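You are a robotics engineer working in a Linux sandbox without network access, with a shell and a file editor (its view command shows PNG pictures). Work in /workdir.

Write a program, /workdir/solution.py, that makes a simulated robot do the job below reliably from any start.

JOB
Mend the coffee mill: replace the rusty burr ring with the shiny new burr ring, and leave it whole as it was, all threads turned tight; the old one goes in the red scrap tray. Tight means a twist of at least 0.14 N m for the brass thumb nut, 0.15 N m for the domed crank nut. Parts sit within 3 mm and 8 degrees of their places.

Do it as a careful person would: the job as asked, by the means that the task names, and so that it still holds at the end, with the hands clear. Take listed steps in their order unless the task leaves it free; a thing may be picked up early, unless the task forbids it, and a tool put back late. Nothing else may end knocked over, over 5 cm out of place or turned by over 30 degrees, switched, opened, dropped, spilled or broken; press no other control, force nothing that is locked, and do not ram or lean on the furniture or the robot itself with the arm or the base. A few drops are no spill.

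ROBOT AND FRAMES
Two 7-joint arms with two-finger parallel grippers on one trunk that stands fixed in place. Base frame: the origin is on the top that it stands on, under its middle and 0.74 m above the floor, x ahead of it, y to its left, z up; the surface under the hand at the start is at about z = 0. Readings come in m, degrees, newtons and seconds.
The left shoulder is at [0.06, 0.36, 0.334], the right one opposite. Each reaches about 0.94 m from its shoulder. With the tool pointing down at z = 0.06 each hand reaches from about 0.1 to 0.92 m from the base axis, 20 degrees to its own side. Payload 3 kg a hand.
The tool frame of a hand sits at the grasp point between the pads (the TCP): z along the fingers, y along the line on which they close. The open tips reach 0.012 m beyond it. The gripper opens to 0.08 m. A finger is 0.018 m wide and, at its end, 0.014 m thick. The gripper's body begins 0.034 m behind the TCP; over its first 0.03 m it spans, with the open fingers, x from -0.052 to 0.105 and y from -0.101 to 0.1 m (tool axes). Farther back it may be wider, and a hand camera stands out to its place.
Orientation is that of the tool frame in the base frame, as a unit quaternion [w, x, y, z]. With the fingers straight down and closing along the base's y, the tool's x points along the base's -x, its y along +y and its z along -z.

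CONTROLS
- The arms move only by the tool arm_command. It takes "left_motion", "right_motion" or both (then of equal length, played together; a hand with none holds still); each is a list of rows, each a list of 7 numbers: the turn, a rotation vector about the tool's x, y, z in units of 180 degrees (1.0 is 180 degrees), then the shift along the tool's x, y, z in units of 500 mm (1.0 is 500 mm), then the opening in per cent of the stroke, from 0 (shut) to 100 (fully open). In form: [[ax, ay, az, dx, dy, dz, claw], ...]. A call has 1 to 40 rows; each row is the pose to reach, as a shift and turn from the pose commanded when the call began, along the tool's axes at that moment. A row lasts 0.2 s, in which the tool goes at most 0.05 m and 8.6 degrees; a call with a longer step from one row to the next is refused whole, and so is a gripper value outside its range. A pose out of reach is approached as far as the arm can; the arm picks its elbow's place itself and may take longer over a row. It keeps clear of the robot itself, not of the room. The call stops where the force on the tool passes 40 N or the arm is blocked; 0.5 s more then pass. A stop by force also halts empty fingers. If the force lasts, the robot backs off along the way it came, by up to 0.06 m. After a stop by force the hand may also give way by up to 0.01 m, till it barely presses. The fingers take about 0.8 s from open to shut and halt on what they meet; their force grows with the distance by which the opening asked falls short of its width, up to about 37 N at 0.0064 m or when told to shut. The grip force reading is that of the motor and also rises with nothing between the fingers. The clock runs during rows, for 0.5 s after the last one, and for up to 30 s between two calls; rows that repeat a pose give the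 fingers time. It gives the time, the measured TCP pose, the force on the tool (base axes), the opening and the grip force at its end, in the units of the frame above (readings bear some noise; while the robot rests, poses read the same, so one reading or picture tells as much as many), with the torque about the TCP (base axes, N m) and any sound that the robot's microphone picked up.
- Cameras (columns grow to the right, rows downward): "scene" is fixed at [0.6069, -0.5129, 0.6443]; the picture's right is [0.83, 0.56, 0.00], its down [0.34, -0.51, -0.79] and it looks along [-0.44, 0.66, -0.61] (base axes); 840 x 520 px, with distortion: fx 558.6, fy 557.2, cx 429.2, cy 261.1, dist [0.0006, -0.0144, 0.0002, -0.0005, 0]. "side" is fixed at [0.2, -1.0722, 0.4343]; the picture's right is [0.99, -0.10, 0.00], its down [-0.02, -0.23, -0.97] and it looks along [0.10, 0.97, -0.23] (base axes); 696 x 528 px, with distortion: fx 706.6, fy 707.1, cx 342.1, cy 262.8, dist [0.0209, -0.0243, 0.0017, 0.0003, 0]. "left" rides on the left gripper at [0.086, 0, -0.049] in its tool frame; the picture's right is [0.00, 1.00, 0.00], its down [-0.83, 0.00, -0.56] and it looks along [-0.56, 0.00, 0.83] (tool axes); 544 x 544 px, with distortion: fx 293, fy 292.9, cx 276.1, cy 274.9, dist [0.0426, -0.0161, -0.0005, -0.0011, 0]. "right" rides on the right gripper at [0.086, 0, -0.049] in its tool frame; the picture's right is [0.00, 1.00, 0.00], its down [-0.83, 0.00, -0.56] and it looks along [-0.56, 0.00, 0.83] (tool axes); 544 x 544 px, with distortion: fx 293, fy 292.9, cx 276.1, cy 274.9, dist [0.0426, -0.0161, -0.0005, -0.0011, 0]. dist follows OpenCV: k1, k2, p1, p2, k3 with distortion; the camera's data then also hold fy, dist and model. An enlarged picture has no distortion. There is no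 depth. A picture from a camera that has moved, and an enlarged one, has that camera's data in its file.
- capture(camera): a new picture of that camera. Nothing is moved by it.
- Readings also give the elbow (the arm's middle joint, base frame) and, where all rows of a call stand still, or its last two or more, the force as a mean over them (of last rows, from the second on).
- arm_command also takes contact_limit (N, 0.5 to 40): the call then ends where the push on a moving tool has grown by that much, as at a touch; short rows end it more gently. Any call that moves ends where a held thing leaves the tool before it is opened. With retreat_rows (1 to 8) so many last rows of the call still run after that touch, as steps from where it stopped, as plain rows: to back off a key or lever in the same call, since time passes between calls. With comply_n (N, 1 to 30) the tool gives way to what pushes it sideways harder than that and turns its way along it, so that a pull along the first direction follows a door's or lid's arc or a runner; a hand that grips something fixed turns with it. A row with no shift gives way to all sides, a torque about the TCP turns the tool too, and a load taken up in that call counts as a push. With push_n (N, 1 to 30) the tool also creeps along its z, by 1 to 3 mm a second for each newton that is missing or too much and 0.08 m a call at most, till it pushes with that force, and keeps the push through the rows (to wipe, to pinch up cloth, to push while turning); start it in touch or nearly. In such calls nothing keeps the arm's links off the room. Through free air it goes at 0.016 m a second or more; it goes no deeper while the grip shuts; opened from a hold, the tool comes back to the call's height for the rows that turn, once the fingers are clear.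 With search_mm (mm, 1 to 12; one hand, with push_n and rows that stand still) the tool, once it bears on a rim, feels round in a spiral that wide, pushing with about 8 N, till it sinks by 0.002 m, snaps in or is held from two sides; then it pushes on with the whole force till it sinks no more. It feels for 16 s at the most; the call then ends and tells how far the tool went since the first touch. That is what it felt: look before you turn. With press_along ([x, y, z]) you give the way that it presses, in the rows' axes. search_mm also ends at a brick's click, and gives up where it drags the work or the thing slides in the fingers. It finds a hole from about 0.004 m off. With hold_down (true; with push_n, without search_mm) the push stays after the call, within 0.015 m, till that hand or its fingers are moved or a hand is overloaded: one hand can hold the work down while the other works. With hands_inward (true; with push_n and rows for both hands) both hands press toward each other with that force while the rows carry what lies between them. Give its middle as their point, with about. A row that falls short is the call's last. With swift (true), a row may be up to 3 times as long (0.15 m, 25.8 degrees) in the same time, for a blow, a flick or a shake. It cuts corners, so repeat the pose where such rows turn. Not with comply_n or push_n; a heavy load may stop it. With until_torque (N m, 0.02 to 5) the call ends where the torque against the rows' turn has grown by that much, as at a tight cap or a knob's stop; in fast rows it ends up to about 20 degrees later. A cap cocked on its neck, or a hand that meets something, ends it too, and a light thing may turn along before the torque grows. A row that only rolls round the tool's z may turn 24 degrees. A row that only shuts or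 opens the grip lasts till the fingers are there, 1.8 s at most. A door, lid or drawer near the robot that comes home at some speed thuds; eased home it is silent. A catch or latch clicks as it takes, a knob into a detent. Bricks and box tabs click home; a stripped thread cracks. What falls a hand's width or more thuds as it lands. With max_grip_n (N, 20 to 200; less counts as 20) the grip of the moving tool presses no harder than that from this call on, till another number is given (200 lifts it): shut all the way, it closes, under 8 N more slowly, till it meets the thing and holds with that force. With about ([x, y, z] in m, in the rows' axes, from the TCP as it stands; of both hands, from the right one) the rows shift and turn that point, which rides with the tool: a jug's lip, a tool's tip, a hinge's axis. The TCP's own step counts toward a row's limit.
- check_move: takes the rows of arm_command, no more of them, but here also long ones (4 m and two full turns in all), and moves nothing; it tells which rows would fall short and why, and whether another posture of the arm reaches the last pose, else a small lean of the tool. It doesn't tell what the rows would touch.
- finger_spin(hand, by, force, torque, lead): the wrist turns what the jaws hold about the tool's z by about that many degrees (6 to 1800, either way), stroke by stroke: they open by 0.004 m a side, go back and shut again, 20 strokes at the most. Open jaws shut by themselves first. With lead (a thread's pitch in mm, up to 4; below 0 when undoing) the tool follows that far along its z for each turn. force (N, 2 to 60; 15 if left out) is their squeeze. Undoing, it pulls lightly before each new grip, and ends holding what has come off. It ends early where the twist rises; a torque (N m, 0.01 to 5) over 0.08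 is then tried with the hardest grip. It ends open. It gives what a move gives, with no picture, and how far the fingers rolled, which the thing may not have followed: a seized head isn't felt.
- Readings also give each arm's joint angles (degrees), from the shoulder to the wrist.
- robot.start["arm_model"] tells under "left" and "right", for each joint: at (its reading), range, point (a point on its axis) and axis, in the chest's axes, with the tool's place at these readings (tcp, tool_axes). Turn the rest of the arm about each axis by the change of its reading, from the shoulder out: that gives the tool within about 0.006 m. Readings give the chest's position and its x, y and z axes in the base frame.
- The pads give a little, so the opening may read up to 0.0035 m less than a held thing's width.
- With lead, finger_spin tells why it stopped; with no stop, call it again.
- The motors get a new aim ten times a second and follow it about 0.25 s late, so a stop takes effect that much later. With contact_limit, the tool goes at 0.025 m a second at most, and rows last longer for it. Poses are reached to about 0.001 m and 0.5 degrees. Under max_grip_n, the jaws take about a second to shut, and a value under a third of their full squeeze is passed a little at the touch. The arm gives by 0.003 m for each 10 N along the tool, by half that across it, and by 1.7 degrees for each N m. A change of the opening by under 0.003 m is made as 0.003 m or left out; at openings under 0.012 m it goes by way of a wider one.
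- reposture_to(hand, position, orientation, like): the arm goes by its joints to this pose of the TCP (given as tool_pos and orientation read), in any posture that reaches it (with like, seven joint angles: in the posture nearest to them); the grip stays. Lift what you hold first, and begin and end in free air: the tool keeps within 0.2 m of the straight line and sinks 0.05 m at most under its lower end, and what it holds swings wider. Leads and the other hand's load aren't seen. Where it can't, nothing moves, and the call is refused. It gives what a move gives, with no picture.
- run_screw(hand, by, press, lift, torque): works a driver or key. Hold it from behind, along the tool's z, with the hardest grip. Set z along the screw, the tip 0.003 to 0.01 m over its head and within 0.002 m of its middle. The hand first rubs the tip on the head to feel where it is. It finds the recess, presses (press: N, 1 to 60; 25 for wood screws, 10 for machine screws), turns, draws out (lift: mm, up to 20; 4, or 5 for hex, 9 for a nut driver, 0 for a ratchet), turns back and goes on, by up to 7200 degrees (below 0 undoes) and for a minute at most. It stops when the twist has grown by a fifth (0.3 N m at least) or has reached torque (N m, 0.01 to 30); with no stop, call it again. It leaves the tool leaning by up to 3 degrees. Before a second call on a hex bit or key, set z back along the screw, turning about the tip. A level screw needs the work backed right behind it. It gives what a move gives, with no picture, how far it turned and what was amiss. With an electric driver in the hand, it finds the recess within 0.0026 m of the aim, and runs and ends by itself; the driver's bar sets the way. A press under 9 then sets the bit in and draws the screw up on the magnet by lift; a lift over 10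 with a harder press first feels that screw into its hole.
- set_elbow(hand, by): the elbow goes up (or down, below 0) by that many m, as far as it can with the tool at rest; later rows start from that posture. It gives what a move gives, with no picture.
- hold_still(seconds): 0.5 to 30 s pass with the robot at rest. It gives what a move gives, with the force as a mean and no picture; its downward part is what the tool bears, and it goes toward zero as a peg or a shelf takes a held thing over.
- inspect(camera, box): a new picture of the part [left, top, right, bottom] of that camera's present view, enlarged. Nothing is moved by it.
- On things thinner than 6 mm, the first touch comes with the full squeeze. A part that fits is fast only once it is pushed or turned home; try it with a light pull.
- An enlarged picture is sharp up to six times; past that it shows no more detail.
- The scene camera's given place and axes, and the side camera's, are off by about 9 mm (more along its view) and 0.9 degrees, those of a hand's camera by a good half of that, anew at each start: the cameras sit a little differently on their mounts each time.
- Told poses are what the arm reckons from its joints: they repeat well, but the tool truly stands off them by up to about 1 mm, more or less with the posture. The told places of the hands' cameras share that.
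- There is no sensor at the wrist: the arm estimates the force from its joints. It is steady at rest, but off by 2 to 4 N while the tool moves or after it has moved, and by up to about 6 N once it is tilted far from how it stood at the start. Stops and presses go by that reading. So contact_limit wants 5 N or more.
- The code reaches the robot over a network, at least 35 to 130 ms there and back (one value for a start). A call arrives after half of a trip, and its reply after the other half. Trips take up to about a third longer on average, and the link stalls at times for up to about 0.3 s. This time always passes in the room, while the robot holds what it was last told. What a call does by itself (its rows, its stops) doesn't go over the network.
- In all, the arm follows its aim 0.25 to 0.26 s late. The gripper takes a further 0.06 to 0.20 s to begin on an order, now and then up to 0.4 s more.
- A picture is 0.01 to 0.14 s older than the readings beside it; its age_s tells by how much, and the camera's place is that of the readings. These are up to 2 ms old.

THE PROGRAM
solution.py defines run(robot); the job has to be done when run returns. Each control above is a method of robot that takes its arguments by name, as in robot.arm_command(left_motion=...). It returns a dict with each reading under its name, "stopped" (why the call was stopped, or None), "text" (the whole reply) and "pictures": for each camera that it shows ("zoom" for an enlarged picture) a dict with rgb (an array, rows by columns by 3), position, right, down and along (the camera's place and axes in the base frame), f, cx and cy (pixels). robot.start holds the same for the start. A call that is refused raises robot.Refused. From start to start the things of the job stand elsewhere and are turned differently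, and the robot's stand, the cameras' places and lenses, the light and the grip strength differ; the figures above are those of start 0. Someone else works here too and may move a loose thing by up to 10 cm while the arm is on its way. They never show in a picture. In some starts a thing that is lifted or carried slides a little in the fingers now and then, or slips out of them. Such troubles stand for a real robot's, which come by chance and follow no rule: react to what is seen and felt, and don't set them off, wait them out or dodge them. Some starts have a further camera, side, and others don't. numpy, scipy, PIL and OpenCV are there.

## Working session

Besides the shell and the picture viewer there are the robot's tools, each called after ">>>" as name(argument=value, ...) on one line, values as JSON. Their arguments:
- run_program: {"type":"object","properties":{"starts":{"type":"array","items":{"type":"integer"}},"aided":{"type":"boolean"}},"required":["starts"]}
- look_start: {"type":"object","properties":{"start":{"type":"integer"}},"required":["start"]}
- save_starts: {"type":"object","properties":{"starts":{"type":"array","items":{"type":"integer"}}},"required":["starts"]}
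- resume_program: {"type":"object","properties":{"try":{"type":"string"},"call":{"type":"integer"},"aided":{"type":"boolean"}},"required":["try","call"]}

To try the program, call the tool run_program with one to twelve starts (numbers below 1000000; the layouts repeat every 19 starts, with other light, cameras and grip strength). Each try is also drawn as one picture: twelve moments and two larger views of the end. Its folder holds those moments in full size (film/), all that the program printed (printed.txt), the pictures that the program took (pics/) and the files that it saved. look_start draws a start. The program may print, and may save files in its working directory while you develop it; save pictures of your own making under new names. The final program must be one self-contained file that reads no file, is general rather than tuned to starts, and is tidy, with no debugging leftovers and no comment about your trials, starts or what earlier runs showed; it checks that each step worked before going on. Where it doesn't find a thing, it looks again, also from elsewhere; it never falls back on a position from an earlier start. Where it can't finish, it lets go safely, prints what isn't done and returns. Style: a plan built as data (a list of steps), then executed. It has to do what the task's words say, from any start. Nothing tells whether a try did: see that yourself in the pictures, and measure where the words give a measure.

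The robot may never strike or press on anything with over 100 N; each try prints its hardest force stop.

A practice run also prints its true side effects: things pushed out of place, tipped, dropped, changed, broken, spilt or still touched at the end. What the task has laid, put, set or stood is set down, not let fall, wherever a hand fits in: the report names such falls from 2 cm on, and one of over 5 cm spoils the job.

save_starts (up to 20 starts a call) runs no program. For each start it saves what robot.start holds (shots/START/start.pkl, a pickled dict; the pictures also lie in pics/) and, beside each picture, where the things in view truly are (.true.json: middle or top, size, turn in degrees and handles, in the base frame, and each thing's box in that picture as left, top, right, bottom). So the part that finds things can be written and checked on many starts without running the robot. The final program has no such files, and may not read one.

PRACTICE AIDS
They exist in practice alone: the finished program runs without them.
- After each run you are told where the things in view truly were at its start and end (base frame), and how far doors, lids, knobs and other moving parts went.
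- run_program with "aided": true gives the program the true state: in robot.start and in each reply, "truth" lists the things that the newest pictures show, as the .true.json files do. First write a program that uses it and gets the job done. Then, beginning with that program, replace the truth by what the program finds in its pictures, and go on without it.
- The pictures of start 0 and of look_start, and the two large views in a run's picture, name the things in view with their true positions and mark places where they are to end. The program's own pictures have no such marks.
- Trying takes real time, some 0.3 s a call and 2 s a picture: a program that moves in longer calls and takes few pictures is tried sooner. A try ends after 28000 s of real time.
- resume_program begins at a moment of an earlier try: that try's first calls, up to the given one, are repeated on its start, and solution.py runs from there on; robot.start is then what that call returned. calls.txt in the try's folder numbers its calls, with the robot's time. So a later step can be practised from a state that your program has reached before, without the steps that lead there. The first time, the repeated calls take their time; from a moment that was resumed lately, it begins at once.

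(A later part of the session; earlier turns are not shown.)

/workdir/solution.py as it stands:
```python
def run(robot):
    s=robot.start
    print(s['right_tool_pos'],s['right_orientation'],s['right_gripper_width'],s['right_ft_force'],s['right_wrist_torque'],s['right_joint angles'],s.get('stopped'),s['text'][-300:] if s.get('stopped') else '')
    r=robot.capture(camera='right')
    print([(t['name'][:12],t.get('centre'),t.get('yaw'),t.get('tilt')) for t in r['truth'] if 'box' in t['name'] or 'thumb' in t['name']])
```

```bash
cd /workdir && cp /tmp/solution_v076.py solution.py && wc -l dev/a*.py solution.py && cat dev/mk.sh && cat dev/a9_mender.py
```

```text
   107 dev/a1_frames.py
   138 dev/a2_shapes.py
   155 dev/a3_sight.py
    98 dev/a4_search.py
   177 dev/a5_reach.py
   120 dev/a6_arm.py
   133 dev/a7_things.py
   385 dev/a8_worker.py
   736 dev/a9_mender.py
    36 dev/ana.py
  2049 solution.py
  4134 total
#!/bin/bash
cd /workdir; cat dev/a[0-9]*_*.py > /tmp/final.py
if [ "$1" = final ]; then cp /tmp/final.py solution.py; else cat /tmp/final.py dev/dbg.py $1 > solution.py; fi; python3 -m py_compile solution.py; wc -l solution.py


# ---------------------------------------------------------------- handling the parts

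# (drawback, turn of the hand for a second look) and (drawback, sideways shift at the top of the way in)
SIDE_LOOKS = ((0, 60), (0.02, -60), (0.3, 0))
SLANTS = [(1 + reach, reach * heading(way)) for reach in (0.09, 0.18) for way in range(0, 360, 45)]
TILTS = (-24, -12, 0, 15, 30, 42)
OVER_SPINDLE, CLEAR_OF_CUP = 0.2, 0.047
STROKE_GAP, RELEASE_GAP, APPROACH_GAP = 0.009, 0.014, 0.018
SWEEP_ROOM = FULL_OPENING - 0.012
TABLE_MIDDLE = vec(0.33, -0.02)
MILL_SIDES = np.concatenate([layer(rim(0.136, 0.136), z) for z in (0.005, 0.045, PLATE_TOP)])
MILL_CLEARANCE, SAME_PLACE, SAME_YAW = 0.008, 0.02, 10
TWIST_MARGIN = 1.3
AWKWARD, POOR = 0.3, -0.7
# For a part in the fingers: how far a picture may shift and turn it,
# and how much of that is taken for noise (the yaw's in m at its rim)
JUST_GRIPPED = np.array([[0.002, 0.0005, 0.001, 0.01, 0.15, 0.03], [0.0015, 1, 0.002, 1, 0.025, 1]])
CARRIED = np.array([[0, 0.0005, 0.004, 0.01, 0.15, 0.03], [0, 1, 0, 1, 0.04, 0.0015]])

# How the hand meets a seat: the part's pose there, its grip, the poses to look from and the sweep of a stroke
Visit = namedtuple('Visit', 'seat grip looks sweep')
# How well an arm gets at a loose part with some grips
Taking = namedtuple('Taking', 'ease arm grips')


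def upright(pose):
    return pose.tilt > 170


def table_options(place, spins, grips):
    """Ways to a loose part at a place; the choice is (spin, grip, looks)."""
    options = []
    for grip in grips:
        for spin in spins if grip.fits else (0,):
            down = place.spun(spin) @ grip.hold
            top, hover = down.at_height(TRAVEL_HEIGHT), down.raised(HOVER)
            for drawback, side in SIDE_LOOKS if upright(down) else [(0.1, 0)]:
                looks = [hover.spun(side)] * bool(side) + [hover]
                options.append((drawback + grip.drawback, [top.spun(side), *looks, down, top], (spin, grip, looks)))
            options += [(drawback + grip.drawback, [top.shifted(slant), hover, down], (spin, grip, [hover]))
                        for drawback, slant in SLANTS * (not on_mill(down.p))]
    return options


def above_seat(part, down):
    """The tool pose over `down` at which a part is clear of the mill."""
    return down.at_height(max(OVER_SPINDLE, down.p[2] + part.kind.entry + 0.01))


def attitude(part, inside):
    """The most upright pose in which a hand that holds a part like this can put it on the table."""
    poses = [part.laid(R).raised(gap) for R in [np.eye(3)] + [tool(0 * UP, 0, tilt).R @ inside.R for tilt in TILTS]
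             for gap in (0, 0.002, 0.004)]
    return min(poses, key=lambda pose: round(pose.tilt) + 360 * (not clears_ground(pose @ inside.inv())))


def makeshift_grips(part, sweeping=False):
    """Grips on a part as it lies, good for carrying it only.

    From the best of them it can be stood up; the skewed and off-centre ones get it away from what it lies against.
    In a sweeping grip the fingers come wide open, and one of them brings the part to the other.
    """
    pose, (_, handle, point), grips = part.pose, part.kind.fallen, []
    shape, handle, point = part.kind.shape.placed(pose), pose.out(handle.corners), pose.out(point)
    ground = shape.corners[:, 2].min()
    point[2] = max(point[2] + 0.004, ground + 0.016, handle[:, 2].max() - 0.022) + 0.005 * on_mill(point)
    yaws = (bearing(pose.R[:, 2]) if 20 < pose.tilt < 160 else pose.yaw) + np.arange(0, 360, 15)
    across = np.array([(handle - point) @ heading(yaw + 90) for yaw in yaws])
    widths = np.ptp(across, axis=1)
    steady = widths < np.minimum(np.roll(widths, 1), np.roll(widths, -1)) + 0.0005
    for i, tilt, ahead, side in product(np.flatnonzero((steady | part.small) & (widths < SWEEP_ROOM)),
                                        (0, 42) if settled(pose) else TILTS, (0, -0.006, 0.006), (-1, 1) if sweeping else (0,)):
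        slide = side * (SWEEP_ROOM - widths[i]) / 2
        down = tool(standing(point, yaws[i]).out((ahead, across[i].min() + widths[i] / 2 + slide, 0)), yaws[i], tilt)
        grip = Grip(pose.inv() @ down, widths[i], fits=False, slide=slide)
        balls = hand_balls(opening_for(grip))
        if clears_ground(down, ground) and (shape.distance(down.out(balls[:, :3])) > balls[:, 3]).all():
            left = attitude(part, grip.hold.inv()).tilt
            drawback = 0.1 + 0.5 * (left > max(30, pose.tilt - 61)) + left / 300 if steady[i] else 1.3
            grips.append(grip._replace(drawback=drawback + 0.35 * bool(ahead) + 0.2 * sweeping))
    return grips


def opening_for(*grips):
    """How wide the fingers come for the widest of some grips."""
    return min(max((grip.width + 2 * abs(grip.slide) for grip in grips), default=0) + APPROACH_GAP, FULL_OPENING)


class Handler(Finder):
    """Takes parts up, turns nuts and puts parts down."""

    def mill_options(self, part, grips, undoing):
        """Ways to a part's seat; the choice is a visit with the seat in the mill's frame."""
        mill, thread, options = self.scene.mill.pose, part.kind.thread, []
        turns = [(spin, 0) for spin in part.kind.spins]
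        if thread:
            turns = [(low, high - low) if undoing else (high, low - high) for low, high in thread.sectors]
        widest = max(abs(sweep) for _, sweep in turns)
        for (spin, sweep), grip in product(turns, grips):
            seat = (part.seat @ part.askew).spun(spin)
            down = mill @ seat.raised(thread.floor if thread else 0) @ grip.hold
            top, over = above_seat(part, down), Pose(mill.p + TRAVEL_HEIGHT * UP, down.R)
            way_out = [pose.spun(sweep) for pose in [down] + [top, over] * undoing]
            cramped = 0.9 * (1 - abs(sweep) / widest) + 0.5 * (abs(sweep) < 60) + 0.5 * (abs(sweep) < 30) if thread else 0
            for drawback, side in SIDE_LOOKS if upright(down) else [(0, 0)]:
                looks = [over.spun(side)] * bool(side) + [over]
                path = [*looks, top, down, *way_out]
                options.append((drawback + grip.drawback + cramped, path, Visit(seat, grip, looks, sweep)))
        return options

    def visit(self, part, grips, undoing):
        """Measures where the mill is, and goes over a part's seat."""
        mill = self.scene.mill
        try:
            visit = self.begin(self.mill_options(part, grips, undoing), grips[0].width, [mill]).choice
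        except NoWay:
            self.scene.awkward_poses.append(mill.pose)
            raise
        self.measure(mill, visit.looks)
        visit = visit._replace(seat=mill.pose @ visit.seat)
        if self.load:
            self.check_load()
        hold = self.load.inside.inv() if self.load else visit.grip.hold
        self.arm.insist(self.arm.go(above_seat(part, visit.seat @ hold)))
        return visit

    # ---- the fingers

    def holds(self, grip):
        width = self.arm.width
        return abs(width - grip.width) < 0.003 if grip.fits else 0.6 * grip.width < width < grip.width + 0.008

    def insist_on_load(self):
        if not self.holds(self.load.grip):
            raise Trouble(f'the {self.load.part.name} is not held as it was')

    def close_on(self, part, grip, pose):
        """Goes down round a part that has this pose and shuts the fingers on it."""
        arm, down = self.arm, pose @ grip.hold
        opening = grip.width + STROKE_GAP if part.fitted and part.kind.thread else opening_for(grip)
        arm.insist(arm.go(down.at_height(max(arm.aim.p[2], down.p[2])), opening))
        arm.insist(arm.go(down.raised(min(HOVER, arm.aim.p[2] - down.p[2]))))
        arm.insist(arm.go(down, shift=0.005, rest=1, contact_limit=12))
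        arm.insist(arm.grip(0))
        if not self.holds(grip):
            part.known = False
            raise Trouble(f'the fingers missed the {part.name}')

    def take_up(self, part, grip, pose):
        """Notes that the part, which has this pose, is now in the fingers."""
        inside = Pose((self.arm.pose.inv() @ pose).p, grip.hold.inv().R)
        inside.p[1] = grip.hold.inv().p[1] + grip.slide
        part.pose, part.fitted, part.rise, part.askew, part.met = None, False, 0.0, SQUARELY, True
        self.load = Load(part, grip, inside, inside)
        self.check_load(JUST_GRIPPED)

    def check_load(self, play=CARRIED):
        """Looks at the held part, and allows for how it has slid or tipped in the fingers."""
        arm, (part, grip, inside, seen), (freedom, noise) = self.arm, self.load, play
        self.insist_on_load()
        view = arm.look((arm.pose @ inside).out(part.middle), 1.7 * part.radius + 0.03)
        pivot = standing(view.tool.p, bearing(view.tool.R[:, 1]) - 90)
        level = pivot.inv() @ view.tool
        shape, things = part.kind.shape.placed(level @ seen), self.scene.bulk()
        starts = [pivot.nudged([0, 0, -sunk, 0, tip, 0])
                  for sunk in np.arange(-0.001, 0.016, 0.002) for tip in ((0,) if part.small else (-0.09, 0, 0.09))]
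        found, support = max((match([view], shape, start, freedom, 0.003, things) for start in starts),
                             key=lambda fit: fit[1] - 8 * abs(fit[0].p[2] - pivot.p[2]))
        change = pivot.inv() @ found
        if support > GOOD_MATCH:
            twist, noise = np.r_[change.p, rotvec(change.R)], np.r_[noise[:5], noise[5] / part.radius]
            sure = SQUARELY.nudged(twist * np.maximum(1 - noise ** 2 / (twist ** 2 + 1e-12), 0))
            self.load = Load(part, grip, level.inv() @ sure @ level @ inside, level.inv() @ change @ level @ seen)

    def distrust_grip(self):
        """Marks the present grip as good for carrying only."""
        self.load = self.load._replace(grip=self.load.grip._replace(width=self.arm.width, fits=False))

    def shortfall(self, pose):
        """How far above a pose the held part stands."""
        return (self.arm.pose @ self.load.inside).p[2] - pose.p[2]

    def lower(self, pose):
        """Lowers the held part slowly to a pose, or till it bears on something."""
        arm, goal = self.arm, (pose @ self.load.inside.inv()).raised(-0.001)
        for limit in (9, 12):
            arm.go(goal, shift=0.0018, rest=1, contact_limit=limit)
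            self.insist_on_load()
            if not arm.stopped or self.shortfall(pose) < 0.0015 or arm.force[2] > 7:
                break

    def let_go(self, gap):
        (part, grip, inside, _), self.load = self.load, None
        part.pose, part.known, part.astray = self.arm.pose @ inside, grip.fits, not grip.fits
        self.arm.grip(max(grip.width, self.arm.width) + gap)

    # ---- threads

    def on_axis(self, nut, start):
        """Where a stroke begins: on the axis that the hand is aimed along now, at the nut's present height."""
        return start.raised(nut.lift).shifted((self.arm.aim.p - start.p) * [1, 1, 0])

    def stroke(self, nut, now, start, steps):
        """Rows that open the fingers, go back to start, shut, and turn the nut by these steps."""
        gap, begin = nut.kind.grips[0].width + STROKE_GAP, self.on_axis(nut, start)
        nut.rise = float(np.clip(nut.rise + PITCH * sum(steps) / 360, 0, THREAD_LENGTH))
        return ([(pose, gap) for pose in [now] + between(now, begin, ROW_SHIFT, ROW_ROLL)] +
                [(begin.spun(angle), 0) for angle in np.cumsum([0] + steps)])

    def play_strokes(self, nut, rows):
        """Runs strokes, and gives way to the nut if it draws the hand sideways."""
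        arm = self.arm
        if not (arm.play(rows) and self.holds(nut.kind.grips[0])):
            self.scene.awkward_poses.append(self.scene.mill.pose)
            raise Trouble(f'the fingers lost the {nut.name}')
        drawn = (arm.pose.p - arm.aim.p) * [1, 1, 0]
        if np.linalg.norm(drawn) > 0.0015:
            arm.insist(arm.go(arm.aim.shifted(0.6 * drawn)))

    def spin(self, nut, start, sweep, turns):
        """Turns a free-running nut, stroke by stroke, and ends holding it."""
        arm, count = self.arm, int(np.ceil(abs(sweep) / ROW_ROLL))
        strokes, per_call = int(np.ceil(360 * turns / abs(sweep))), MAX_ROWS // (2 * count + 3)
        for first in range(0, strokes, per_call):
            rows = []
            for _ in range(min(per_call, strokes - first)):
                rows += self.stroke(nut, rows[-1][0] if rows else arm.aim, start, [sweep / count] * count + [0])
            self.play_strokes(nut, rows)

    def unscrew(self, nut, start, sweep):
        """Undoes a nut till a light pull lifts it."""
        arm = self.arm
        for turns in [(THREAD_LENGTH - nut.rise) / PITCH + 0.6] + [0.7] * 4:
            self.spin(nut, start, sweep, turns)
            held = arm.aim
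            arm.insist(arm.go(held.raised(0.004), shift=0.001, rest=2))
            if arm.sag > -0.002 and arm.force[2] > -7:
                return arm.insist(arm.go(held, rest=1))
            arm.insist(arm.go(held, shift=0.002))
        raise Trouble(f'the {nut.name} does not come off')

    def tighten(self, nut, start, sweep):
        """A slow stroke at the full squeeze, in which the pads slip once the nut is tight."""
        self.play_strokes(nut, self.stroke(nut, self.arm.aim, start, [-4.0] * int(min(abs(sweep), 44) / 4)))

    def screw_down(self, nut, start, sweep):
        """Runs a nut down its thread and tightens it till it withstands more than the twist that is asked for."""
        arm, gap = self.arm, nut.kind.grips[0].width + STROKE_GAP
        arm.insist(arm.go(start.raised(nut.lift)))
        self.spin(nut, start, sweep, max(nut.rise / PITCH - 0.1, 0))
        for tries in range(12):
            for _ in range(2 if tries else 1):
                self.tighten(nut, start, sweep)
            middle = self.on_axis(nut, start).spun(np.clip(sweep / 2, -22, 0))
            arm.insist(arm.grip(gap) and arm.go(middle))
            tight = arm.resists(TWIST_MARGIN * nut.kind.thread.twist) or tries > 7 and 'no room' in (arm.stopped or '')
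            arm.insist(arm.grip(gap) and arm.go(middle))
            if tight:
                self.tighten(nut, start, 20)
                return arm.insist(arm.grip(gap) and arm.go(self.on_axis(nut, start)))
        raise Trouble(f'the {nut.name} does not get tight')

    # ---- off the mill and onto it

    def take_off(self, part):
        arm = self.arm
        seat, grip, _, sweep = self.visit(part, part.kind.grips, True)
        self.close_on(part, grip, seat.raised(part.lift))
        if part.kind.thread:
            self.unscrew(part, seat @ grip.hold, sweep)
< truncated lines 289-447 >
...(part))
        if part.kind is RING_KIND and not grip.fits and self.arm is self.right:
            things, grips = self.scene.bulk(), self.usable_grips(part)
            balls, ranked = hand_balls(opening_for(*grips)), []
            for drawback, path, place in [option for option in options if option[0] < 0.3]:
                ways = [way for way in table_options(righted(place), part.kind.spins, grips) if way[0] < 1]
                routes = self.planner.routes(ways, balls, things, things)
                ranked += [(drawback - route.merit, path, place) for route in routes[:1]]
            options += ranked
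        self.set_down(options)

    def hand_over(self):
        """Puts down what is held in a makeshift way or by the left hand, and makes the right arm the working one."""
        if self.load and (self.arm is self.left or not self.load.grip.fits):
            self.park()
        if self.arm is self.left:
            self.change_arms()

    # ---- parts that are hard to get at

    def mill_squeeze(self, shift, sweep):
        """How much room the mill would lack in a move, beside the things that it comes nearer to."""
        mill = self.scene.mill
        sides = [mill.pose.shifted(share * shift).spun(share * sweep).out(MILL_SIDES) for share in np.linspace(0, 1, 10)]
        gaps = self.in_the_way(mill).distance(np.array(sides))
        return MILL_CLEARANCE - gaps[gaps < gaps[0] - 0.001].min(initial=MILL_CLEARANCE)

    def carry_mill(self, choices):
        """Lifts the mill a little by its spindle, and moves it by the best of some (drawback, shift, sweep) choices."""
        arm, mill, options = self.arm, self.scene.mill, []
        for (drawback, shift, sweep), grip in product(choices, SPINDLE_GRIPS):
            down = mill.pose @ grip.hold
            there = down.shifted(shift).spun(sweep)
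            path = [down.at_height(TRAVEL_HEIGHT), down, there, there.at_height(TRAVEL_HEIGHT)]
            options.append((drawback, path, (grip, shift, sweep)))
        _, path, _, (grip, shift, sweep) = self.begin(options, opening_for(*SPINDLE_GRIPS), [mill])
        self.measure(mill, path[:1])
        self.close_on(mill, grip, mill.pose)
        held, lifted, self.way_out = arm.aim, arm.aim.raised(0.01), []
        way = between(lifted, lifted.shifted(shift).spun(sweep), 0.005, 3)
        done = arm.go(lifted, shift=0.002, rest=1) and arm.play([(pose, 0) for pose in way], contact_limit=12)
        arm.go(arm.aim.at_height(held.p[2]), shift=0.002, rest=1)
        mill.pose, mill.known = mill.pose.shifted((arm.pose.p - held.p) * [1, 1, 0]).spun(arm.pose.yaw - held.yaw), False
        arm.insist(arm.grip(opening_for(grip)))
        if not done:
            raise Trouble('the mill did not go all the way')
        self.find(mill)

    def return_mill(self, pose):
        """Brings the mill back to a pose, turning and shifting it in the order that leaves it room."""
        mill = self.scene.mill
        for _ in range(5):
            shift, sweep = pose.p - mill.pose.p, wrap(pose.yaw - mill.pose.yaw)
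            moves = [(0, 0 * UP, sweep), (1, 0 * UP, sweep / 2)] * bool(abs(sweep) > SAME_YAW)
            moves += [(0.5, shift, 0)] * bool(np.linalg.norm(shift) > SAME_PLACE)
            if not moves:
                return
            self.carry_mill([(drawback + 200 * self.mill_squeeze(*move), *move) for drawback, *move in moves])
        raise Trouble('the mill does not go back to its place')

    def make_way(self, part, ease):
        """Moves the mill off a part that is wedged beside it, if a hand then gets at it with more ease; tells whether it did."""
        mill, now, middle, choices = self.scene.mill, self.scene.mill.pose, part.pose.out([part.middle]), []
        if BOX.distance(now.into(middle))[0] > 0.11 or on_mill(middle[0]) or self.scene.mill_berth:
            return False
        shifts = [reach * heading(way) for way, reach in product(range(0, 360, 30), (0.05, 0.09))
                  if self.mill_squeeze(reach * heading(way), 0) < 0.003]
        for shift in sorted(shifts, key=lambda shift: -BOX.distance(now.into(middle - shift))[0])[:4]:
            mill.pose = now.shifted(shift)
            choices += [(-taking.ease, shift, 0) for taking in self.takings(part)[:1] if taking.ease > ease + 0.3]
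        mill.pose = now
        if choices:
            self.scene.mill_berth = now
            self.carry_mill(choices)
        return bool(choices)

    def put_mill_back(self):
        if self.scene.mill_berth:
            self.return_mill(self.scene.mill_berth)
            self.scene.mill_berth = None

    def takings(self, part):
        """Ways to get hold of a part as it lies, best first; the search ends at a handy one."""
        takings = []
        for sweeping in (False, True):
            grips = makeshift_grips(part, sweeping)
            grips += [grip._replace(drawback=0) for grip in part.kind.grips if settled(part.pose) and not sweeping]
            for arm, planner, drawback in ((self.right, self.planner, 0), (self.left, Planner(self.left.chain), 0.15)):
                if all(taking.ease <= AWKWARD for taking in takings):
                    takings.append(Taking(self.ease_of_taking(part, grips, planner) - drawback, arm, grips))
        return sorted((taking for taking in takings if taking.ease > HOPELESS), key=lambda taking: -taking.ease)

    def shift(self, part):
        """Moves a part to a handy place and stands it more upright; after a vain try it goes about that in another way."""
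        takings = self.takings(part)
        ease = takings[0].ease if takings else HOPELESS
        if ease < (AWKWARD if part.vain_shifts > 1 else POOR) and self.make_way(part, ease):
            return self.find(part)
        if not takings:
            part.known = False
            raise NoWay(f'no hand can get at the {part.name}')
        _, arm, grips = takings[part.vain_shifts % len(takings)]
        part.shifts, part.vain_shifts = part.shifts + 1, part.vain_shifts + 1
        if arm is self.left:
            self.change_arms()
            if arm.mount is NOMINAL_MOUNT:
                self.calibrate()
        self.pick_up(part, grips)
        part.vain_shifts = 0
        self.park()
        self.hand_over()
        self.put_mill_back()

    def fetch(self, part, grips):
        """Takes a part in one of these grips from wherever and however it lies, unless it turns out to be on the mill."""
        for _ in range(6):
            if not part.known:
                self.find(part)
            if part.fitted:
                return self.put_mill_back()
            ready = settled(part.pose) and not self.scene.mill_berth
            if ready and self.ease_of_taking(part, grips) > (AWKWARD if part.shifts < 3 else HOPELESS):
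                return self.pick_up(part, grips)
            self.shift(part)
        raise Trouble(f'the {part.name} can not be taken')


# ---------------------------------------------------------------- the steps of the job

SQUARE, HANDY_MILL = 2.5, 1.5
# (drawback, shift, sweep)
MILL_MOVES = ([(0.4 + 0.001 * abs(sweep), 0 * UP, sweep) for sweep in range(-90, 91, 15) if sweep] +
              [(0.55, 0.04 * heading(way), 0) for way in range(0, 360, 45)])


class Mender(Handler):
    """Each step goes on from whatever state its part is in, so that it can be tried again."""

    def get_ready(self):
        """Sees to it that the right arm is at work, that the mill's place is known and that no fallen part lies on it."""
        self.hand_over()
        if self.scene.mill_home and not self.scene.mill.known:
            self.find(self.scene.mill)
        for part in self.scene.parts:
            fallen = part.known and not part.fitted and not self.load and on_mill(part.pose.p)
            if fallen and part.shifts < 4 and self.ease_of_taking(part, makeshift_grips(part)) > AWKWARD:
                self.shift(part)

    def lay_aside(self, part):
        self.make_handy(part)
        if not (part.fitted or part.known or self.load):
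            self.find(part)
        if part.fitted:
            self.take_off(part)
        if self.load:
            self.park()

    def scrap(self, part):
        scene = self.scene
        if not (self.load and scene.tray.known):
            self.find(scene.tray)
        if not (part.fitted or self.load):
            self.find(part)
            if scene.in_tray(part.pose.out(part.middle)):
                return
            self.fetch(part, part.kind.grips)
        if part.fitted:
            self.take_off(part)
        self.set_down(self.placings([scene.tray.pose.out(vec(x, 0, TRAY_FLOOR)) for x in (0, 0.02, -0.02)], 0.6), scene.tray)

    def refit(self, part):
        thread = part.kind.thread
        self.make_handy(part)
        if not (part.fitted or self.load):
            self.fetch(part, self.usable_grips(part))
        if part.fitted and part.rise and not thread:
            self.take_off(part)
        if self.load:
            visit = self.insert(part)
        else:
            visit = self.visit(part, part.kind.grips, False)
            if thread:
                self.close_on(part, visit.grip, visit.seat.raised(part.lift))
        if thread:
            self.screw_down(part, visit.seat @ visit.grip.hold, visit.sweep)
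        self.confirm(part, visit.looks[::-1])

    def square_up(self, crank, lead=0.0):
        """Turns the crank by its knob to the middle of its play on the spindle, or `lead` degrees past that."""
        arm, mill, options = self.arm, self.scene.mill, []
        for grip, (drawback, side) in product(KNOB_GRIPS, SIDE_LOOKS):
            down = mill.pose @ crank.seat @ grip.hold
            looks = [Pose(mill.pose.p + TRAVEL_HEIGHT * UP, down.R).spun(spin) for spin in (side, 0)]
            options.append((drawback + grip.drawback, [*looks, down.at_height(TRAVEL_HEIGHT), down], (grip, looks)))
        grip, looks = self.begin(options, opening_for(*KNOB_GRIPS), [mill]).choice
        for _ in range(3):
            yaw = self.confirm(crank, looks).yaw
            if abs(yaw - lead) < SQUARE:
                return
            self.close_on(crank, grip, mill.pose @ crank.seat.spun(yaw))
            arm.insist(arm.go(mill.pose @ crank.seat.spun(lead) @ grip.hold, shift=0.001, rest=2))
            arm.insist(arm.grip(opening_for(grip)))
        raise Trouble(f'the {crank.name} does not stay square')

    def ease_if_moved(self, shift, sweep):
        """The merit of the worst way to the thumb nuts and the ring, were the mill shifted and turned by so much."""
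        scene, mill = self.scene, self.scene.mill
        if self.mill_squeeze(shift, sweep) > 0:
            return HOPELESS
        now, mill.pose = mill.pose, mill.pose.shifted(shift).spun(sweep)
        merits = [self.ease(self.mill_options(part, part.kind.grips, True), part.kind.grips[0].width, [mill])
                  for part in scene.parts if part.kind is THUMB_NUT_KIND or part.kind is RING_KIND]
        mishaps = sum(mill.pose.angle_to(pose) < SAME_YAW and level_gap(mill.pose.p, pose.p) < SAME_PLACE
                      for pose in scene.awkward_poses)
        mill.pose = now
        return min(merits) - 0.5 * mishaps

    def make_handy(self, part):
        """Ahead of the work on a thumb nut, turns or shifts the mill if the hand has too little room as it stands."""
        for _ in range(3 if part.kind is THUMB_NUT_KIND and not self.load else 0):
            ease = self.ease_if_moved(0 * UP, 0)
            choices = [(drawback - self.ease_if_moved(*move), *move) for drawback, *move in MILL_MOVES if ease < HANDY_MILL]
            better = [choice for choice in choices if -choice[0] > ease]
            if not better:
                return
            self.carry_mill(better)

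    def restore_mill(self):
        self.return_mill(self.scene.mill_home)

    # ---- when a step has gone wrong

    def recover(self):
        """Finds out whether the fingers still hold their load, gets the hand up and looks at what stood near it."""
        arm, low = self.arm, self.arm.pose.p[2] < 0.13
        if self.load:
            arm.grip(0)
            part, grip, inside, _ = self.load
            if arm.width < 0.6 * grip.width:
                part.pose, part.known, part.astray, self.load = arm.pose @ inside, False, True, None
            elif not self.holds(grip):
                self.distrust_grip()
        if not self.load and arm.width > 0.002:
            arm.grip(arm.width + STROKE_GAP)
        near = [thing for thing in self.scene.loose if low and thing.met and level_gap(thing.pose.p, arm.pose.p) < 0.15]
        arm.go(arm.aim.raised(0.02), shift=0.004)
        with suppress(Trouble):
            self.rise()
        for thing in near:
            with suppress(Trouble):
                self.find(thing)

    def withdraw(self):
        """Puts down what the fingers hold and lifts the hand clear."""
        for _ in range(4):
            try:
                if self.load:
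                    self.park()
                return self.rise(0.36)
            except (Trouble, self.arm.robot.Refused):
                self.recover()


# ---------------------------------------------------------------- the plan

# (what the step does, how, the part that it is done to)
PLAN = [
    ('find the things', Mender.survey, None),
    ('take off the {}', Mender.lay_aside, 'domed nut'),
    ('take off the {}', Mender.lay_aside, 'crank'),
    ('take off the {}', Mender.lay_aside, 'first thumb nut'),
    ('take off the {}', Mender.lay_aside, 'second thumb nut'),
    ('take off the {}', Mender.lay_aside, 'hopper'),
    ('put the {} in the tray', Mender.scrap, 'rusty burr ring'),
    ('fit the {}', Mender.refit, 'new burr ring'),
    ('fit the {}', Mender.refit, 'hopper'),
    ('screw on the {}', Mender.refit, 'first thumb nut'),
    ('screw on the {}', Mender.refit, 'second thumb nut'),
    ('stand the mill as it stood', Mender.restore_mill, None),
    ('fit the {}', Mender.refit, 'crank'),
    ('screw on the {}', Mender.refit, 'domed nut'),
    ('turn the {} back', partial(Mender.square_up, lead=3), 'crank'),
    ('tighten the {}', Mender.refit, 'domed nut'),
    ('square up the {}', Mender.square_up, 'crank'),
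    ('see that the {} is in the tray', Mender.scrap, 'rusty burr ring'),
]
ATTEMPTS = 8


def run(robot):
    mender = Mender(robot)
    for index, (words, action, name) in enumerate(PLAN):
        for _ in range(ATTEMPTS):
            try:
                mender.get_ready()
                action(mender, *[mender.scene.things[name]] if name else [])
                break
            except (Trouble, robot.Refused) as trouble:
                print(f'To {words.format(name)}: {trouble}')
                mender.recover()
        else:
            mender.withdraw()
            print('Not done:', '; '.join(words.format(name) for words, _, name in PLAN[index:]))
            return
    mender.withdraw()
    print('The mill is mended.')
```

```bash
cd /workdir && sed -n 280,452p dev/a9_mender.py
```

```text
        scene, grips = self.scene, []
        for grip in [grip for grip in part.kind.grips if grip.hold not in part.spurned] or part.kind.grips:
            routes = self.planner.routes(self.mill_options(part, [grip], False), hand_balls(grip.width),
                                         scene.bulk(part), scene.bulk(part, scene.mill))
            grips += [grip._replace(drawback=min(2 - route.merit, 0.7)) for route in routes[:1]]
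        return grips or part.kind.grips

    def work_in(self, rest):
        """Brings the held part down to a pose; if it catches, it is felt in, or aimed afresh if it has turned in the grip."""
        arm, play = self.arm, self.load.part.kind.play
        self.lower(rest)
        for tries_left in range(4, -1, -1):
            aimed = self.load.inside
            if self.shortfall(rest) > 0.0015:
                arm.go(arm.aim, rest=4)
                self.check_load()
            if self.shortfall(rest) < play or not tries_left:
                return self.shortfall(rest) < play
            if abs(wrap((arm.pose @ aimed).yaw - (arm.pose @ self.load.inside).yaw)) > 0.7 and not self.load.part.kind.thread:
                clear = rest.raised(self.shortfall(rest) + 0.004) @ self.load.inside.inv()
                arm.insist(arm.go(arm.aim.raised(0.004), shift=0.002) and arm.go(clear, shift=0.002))
                self.lower(rest)
            else:
                arm.feel_in()

    def insert(self, part):
        """Lowers the held part onto its seat, or a nut onto the start of its thread, and lets go of it."""
        arm = self.arm
        try:
            visit = self.visit(part, [self.load.grip], False)
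        except NoWay:
            part.spurned.append(self.load.grip.hold)
            self.distrust_grip()
            raise
        rise = THREAD_LENGTH if part.kind.thread else 0
        rest = visit.seat.raised(rise)
        goal = rest @ self.load.inside.inv()
        arm.insist(arm.go(goal.raised(part.kind.entry - rise), shift=0.02))
        if not self.work_in(rest):
            arm.insist(arm.go(arm.aim.at_height(goal.p[2] + part.kind.entry + 0.01), shift=0.003, contact_limit=14))
            self.distrust_grip()
            raise Trouble(f'the {part.name} does not go home')
        self.let_go(STROKE_GAP if part.kind.thread else 0.016)
        part.fitted, part.rise = True, rise
        return visit._replace(seat=visit.seat.shifted((part.pose.p - rest.p) * [1, 1, 0]))

    def confirm(self, part, looks):
        """Makes sure by pictures that a part sits in its place on the mill, and gives its pose against its seat."""
        scene, mill = self.scene, self.scene.mill
        self.rise()
        views = self.views_from(looks, partial(self.look_at, mill)) + [self.look_at(part)]
        mill.pose, _ = self.wider_match(mill, views[:-1], [mill.pose], 0.006)
        seat, others = mill.pose @ part.seat, scene.shape(mill, [part]).placed(mill.pose)
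        freedom = ON_SEAT * [1, 1, 1, 1, 1, bool(part.kind.period)]
        starts = [seat.raised(rise).spun(spin) for rise in (0, 0.004, 0.008, 0.014)
                  for spin in ((-10, -5, 0, 5, 10) if part.kind is CRANK_KIND else (0,))]
        pose, support = max((match(views, part.kind.shape, start, freedom, 0.003, others) for start in starts),
                            key=lambda fit: fit[1] - 15 * min(abs(fit[0].p[2] - seat.p[2]), 0.006))
        if support < GOOD_MATCH:
            part.pose, part.fitted, part.known, part.astray = seat, False, False, True
            raise Trouble(f'the {part.name} is not on its seat')
        part.note_perch(seat.inv() @ pose)
        if part.rise:
            raise Trouble(f'the {part.name} is not right down')
        return seat.inv() @ pose

    # ---- off the table and onto it

    def ease_of_taking(self, part, grips, planner=None):
        return self.ease(table_options(part.pose, part.kind.spins, grips), opening_for(*grips), [part], planner)

    def pick_up(self, part, grips):
        arm = self.arm
        spin, grip, looks = self.begin(table_options(part.pose, part.kind.spins, grips), opening_for(*grips), [part]).choice
        arm.insist(arm.grip(opening_for(grip)))
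        self.measure(part, looks)
        if not grip.fits:
            grip = min(makeshift_grips(part, bool(grip.slide)), default=None, key=lambda other, planned=grip.hold: (
                (part.pose @ other.hold).angle_to(arm.aim) + 1000 * np.linalg.norm(other.hold.p - planned.p)))
            if not grip or (part.pose @ grip.hold).angle_to(arm.aim) > 18:
                raise Trouble(f'the {part.name} does not lie as it seemed to')
        self.close_on(part, grip, part.pose.spun(spin))
        self.take_up(part, grip, part.pose.spun(spin))
        outward = (arm.aim.p - self.scene.mill.pose.p) * [1, 1, 0]
        if 0.03 < np.linalg.norm(outward) < CLEAR_OF_CUP:
            arm.insist(arm.go(arm.aim.shifted(CLEAR_OF_CUP * unit(outward) - outward + 0.003 * UP), shift=0.003))
        arm.insist(arm.go(arm.aim.raised(0.03), shift=0.01))

    def free_places(self, part):
        """Places on the bare table, handy for the arm and away from its edge and from other things, best first."""
        scene, cells = self.scene, np.dstack([PLAN_GRID, np.full(self.bare.shape, 0.015)])[::3, ::3]
        room = cv2.distanceTransform(self.bare.astype(np.uint8), cv2.DIST_L2, 5)[::3, ::3] * CELL
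        off_robot = (self.planner.body + self.planner.own_pedestal + BACK_WALL).distance(cells)
        room, off_edge = np.minimum(room, off_robot - 0.08), np.minimum(inland(self.bare)[::3, ::3], off_robot)
        for thing in scene.loose:
            margin = 0.05 if thing in (scene.mill, scene.leaflet) or thing.kind is RING_KIND else 0.01
            room = np.minimum(room, solid(thing.pose.out(thing.kind.shape.corners)).distance(cells) - margin)
        room, hopper = np.minimum(room, np.linalg.norm(cells - scene.mill_home.p, axis=2) - 0.11), scene.things['hopper']
        for kept in self.free_places(hopper)[:1] if hopper.fitted and part is not hopper else []:
            room = np.minimum(room, np.linalg.norm(cells - kept, axis=2) - hopper.radius - 0.01)
        reach = np.linalg.norm((cells - self.right.chain.shoulder)[..., :2], axis=2)
        merit = (np.minimum(room - part.radius, 0.035) - 0.25 * np.maximum(np.abs(reach - 0.53) - 0.11, 0) -
                 0.2 * np.maximum(0.2 - off_edge, 0) - 0.06 * np.linalg.norm(cells - TABLE_MIDDLE, axis=2) -
                 (room < part.radius - 0.02))
        places = []
        while len(places) < 8 and merit.max() > -0.5:
            places.append(cells[np.unravel_index(merit.argmax(), merit.shape)] * [1, 1, 0])
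            merit[np.linalg.norm(cells - places[-1], axis=2) < 0.05] = -1
        return places

    def placings(self, places, step=0.05):
        """Options for putting the held part down with its middle at one of these points, each a step worse than the last."""
        part, grip, inside, _ = self.load
        laid, options = part.laid(np.eye(3)) if grip.fits else attitude(part, inside), []
        for (rank, point), yaw in product(enumerate(places), range(0, 360, 30)):
            place = standing(point, yaw) @ laid
            down = place @ inside.inv()
            handy = abs(wrap(down.yaw + 180 - bearing(point - self.arm.chain.shoulder) - 30))
            options += [(drawback + step * rank + 0.001 * handy,
                         [down.at_height(TRAVEL_HEIGHT).shifted(slant), down.raised(HOVER), down.raised(0.003)], place)
                        for drawback, slant in [(0, 0 * UP)] + SLANTS * (rank == 0)]
        return options

    def set_down(self, options, tray=None):
        """Puts the held part down at the best of some (drawback, path, place) options, and sees how it stands."""
        arm, (part, grip, _, _) = self.arm, self.load
        _, path, _, place = self.begin(options, grip.width + RELEASE_GAP)
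        if tray:
            self.measure(tray, [path[0].toward(path[1], 0.4)])
        self.check_load()
        goal = place @ self.load.inside.inv()
        arm.insist(arm.go(goal.raised(HOVER)))
        if arm.go(goal.raised(0.018), shift=0.005, contact_limit=10):
            self.lower(place.raised(0.001))
        if self.shortfall(place) > 0.003:
            self.check_load()
            self.lower(place.raised(0.001))
        if self.shortfall(place) > (0.006 if grip.fits else 0.025):
            self.bare &= np.linalg.norm(PLAN_GRID - place.p[:2], axis=2) > 0.02
            self.distrust_grip()
            raise Trouble(f'something is in the way under the {part.name}')
        self.let_go(RELEASE_GAP)
        if grip.fits:
            part.pose = standing(part.pose.p, part.pose.yaw).at_height(place.p[2])
            self.measure(part, [arm.aim.raised(HOVER)])
        else:
            self.find(part)

    def park(self):
        """Puts the held part on the table; a ring is turned so that it can be taken again in a grip that fits the mill."""
        part, grip = self.load.part, self.load.grip
        options = self.placings(self.free_places(part))
        if part.kind is RING_KIND and not grip.fits and self.arm is self.right:
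            things, grips = self.scene.bulk(), self.usable_grips(part)
            balls, ranked = hand_balls(opening_for(*grips)), []
            for drawback, path, place in [option for option in options if option[0] < 0.3]:
                ways = [way for way in table_options(righted(place), part.kind.spins, grips) if way[0] < 1]
                routes = self.planner.routes(ways, balls, things, things)
                ranked += [(drawback - route.merit, path, place) for route in routes[:1]]
            options += ranked
        self.set_down(options)

    def hand_over(self):
        """Puts down what is held in a makeshift way or by the left hand, and makes the right arm the working one."""
        if self.load and (self.arm is self.left or not self.load.grip.fits):
            self.park()
        if self.arm is self.left:
            self.change_arms()

    # ---- parts that are hard to get at

    def mill_squeeze(self, shift, sweep):
        """How much room the mill would lack in a move, beside the things that it comes nearer to."""
```

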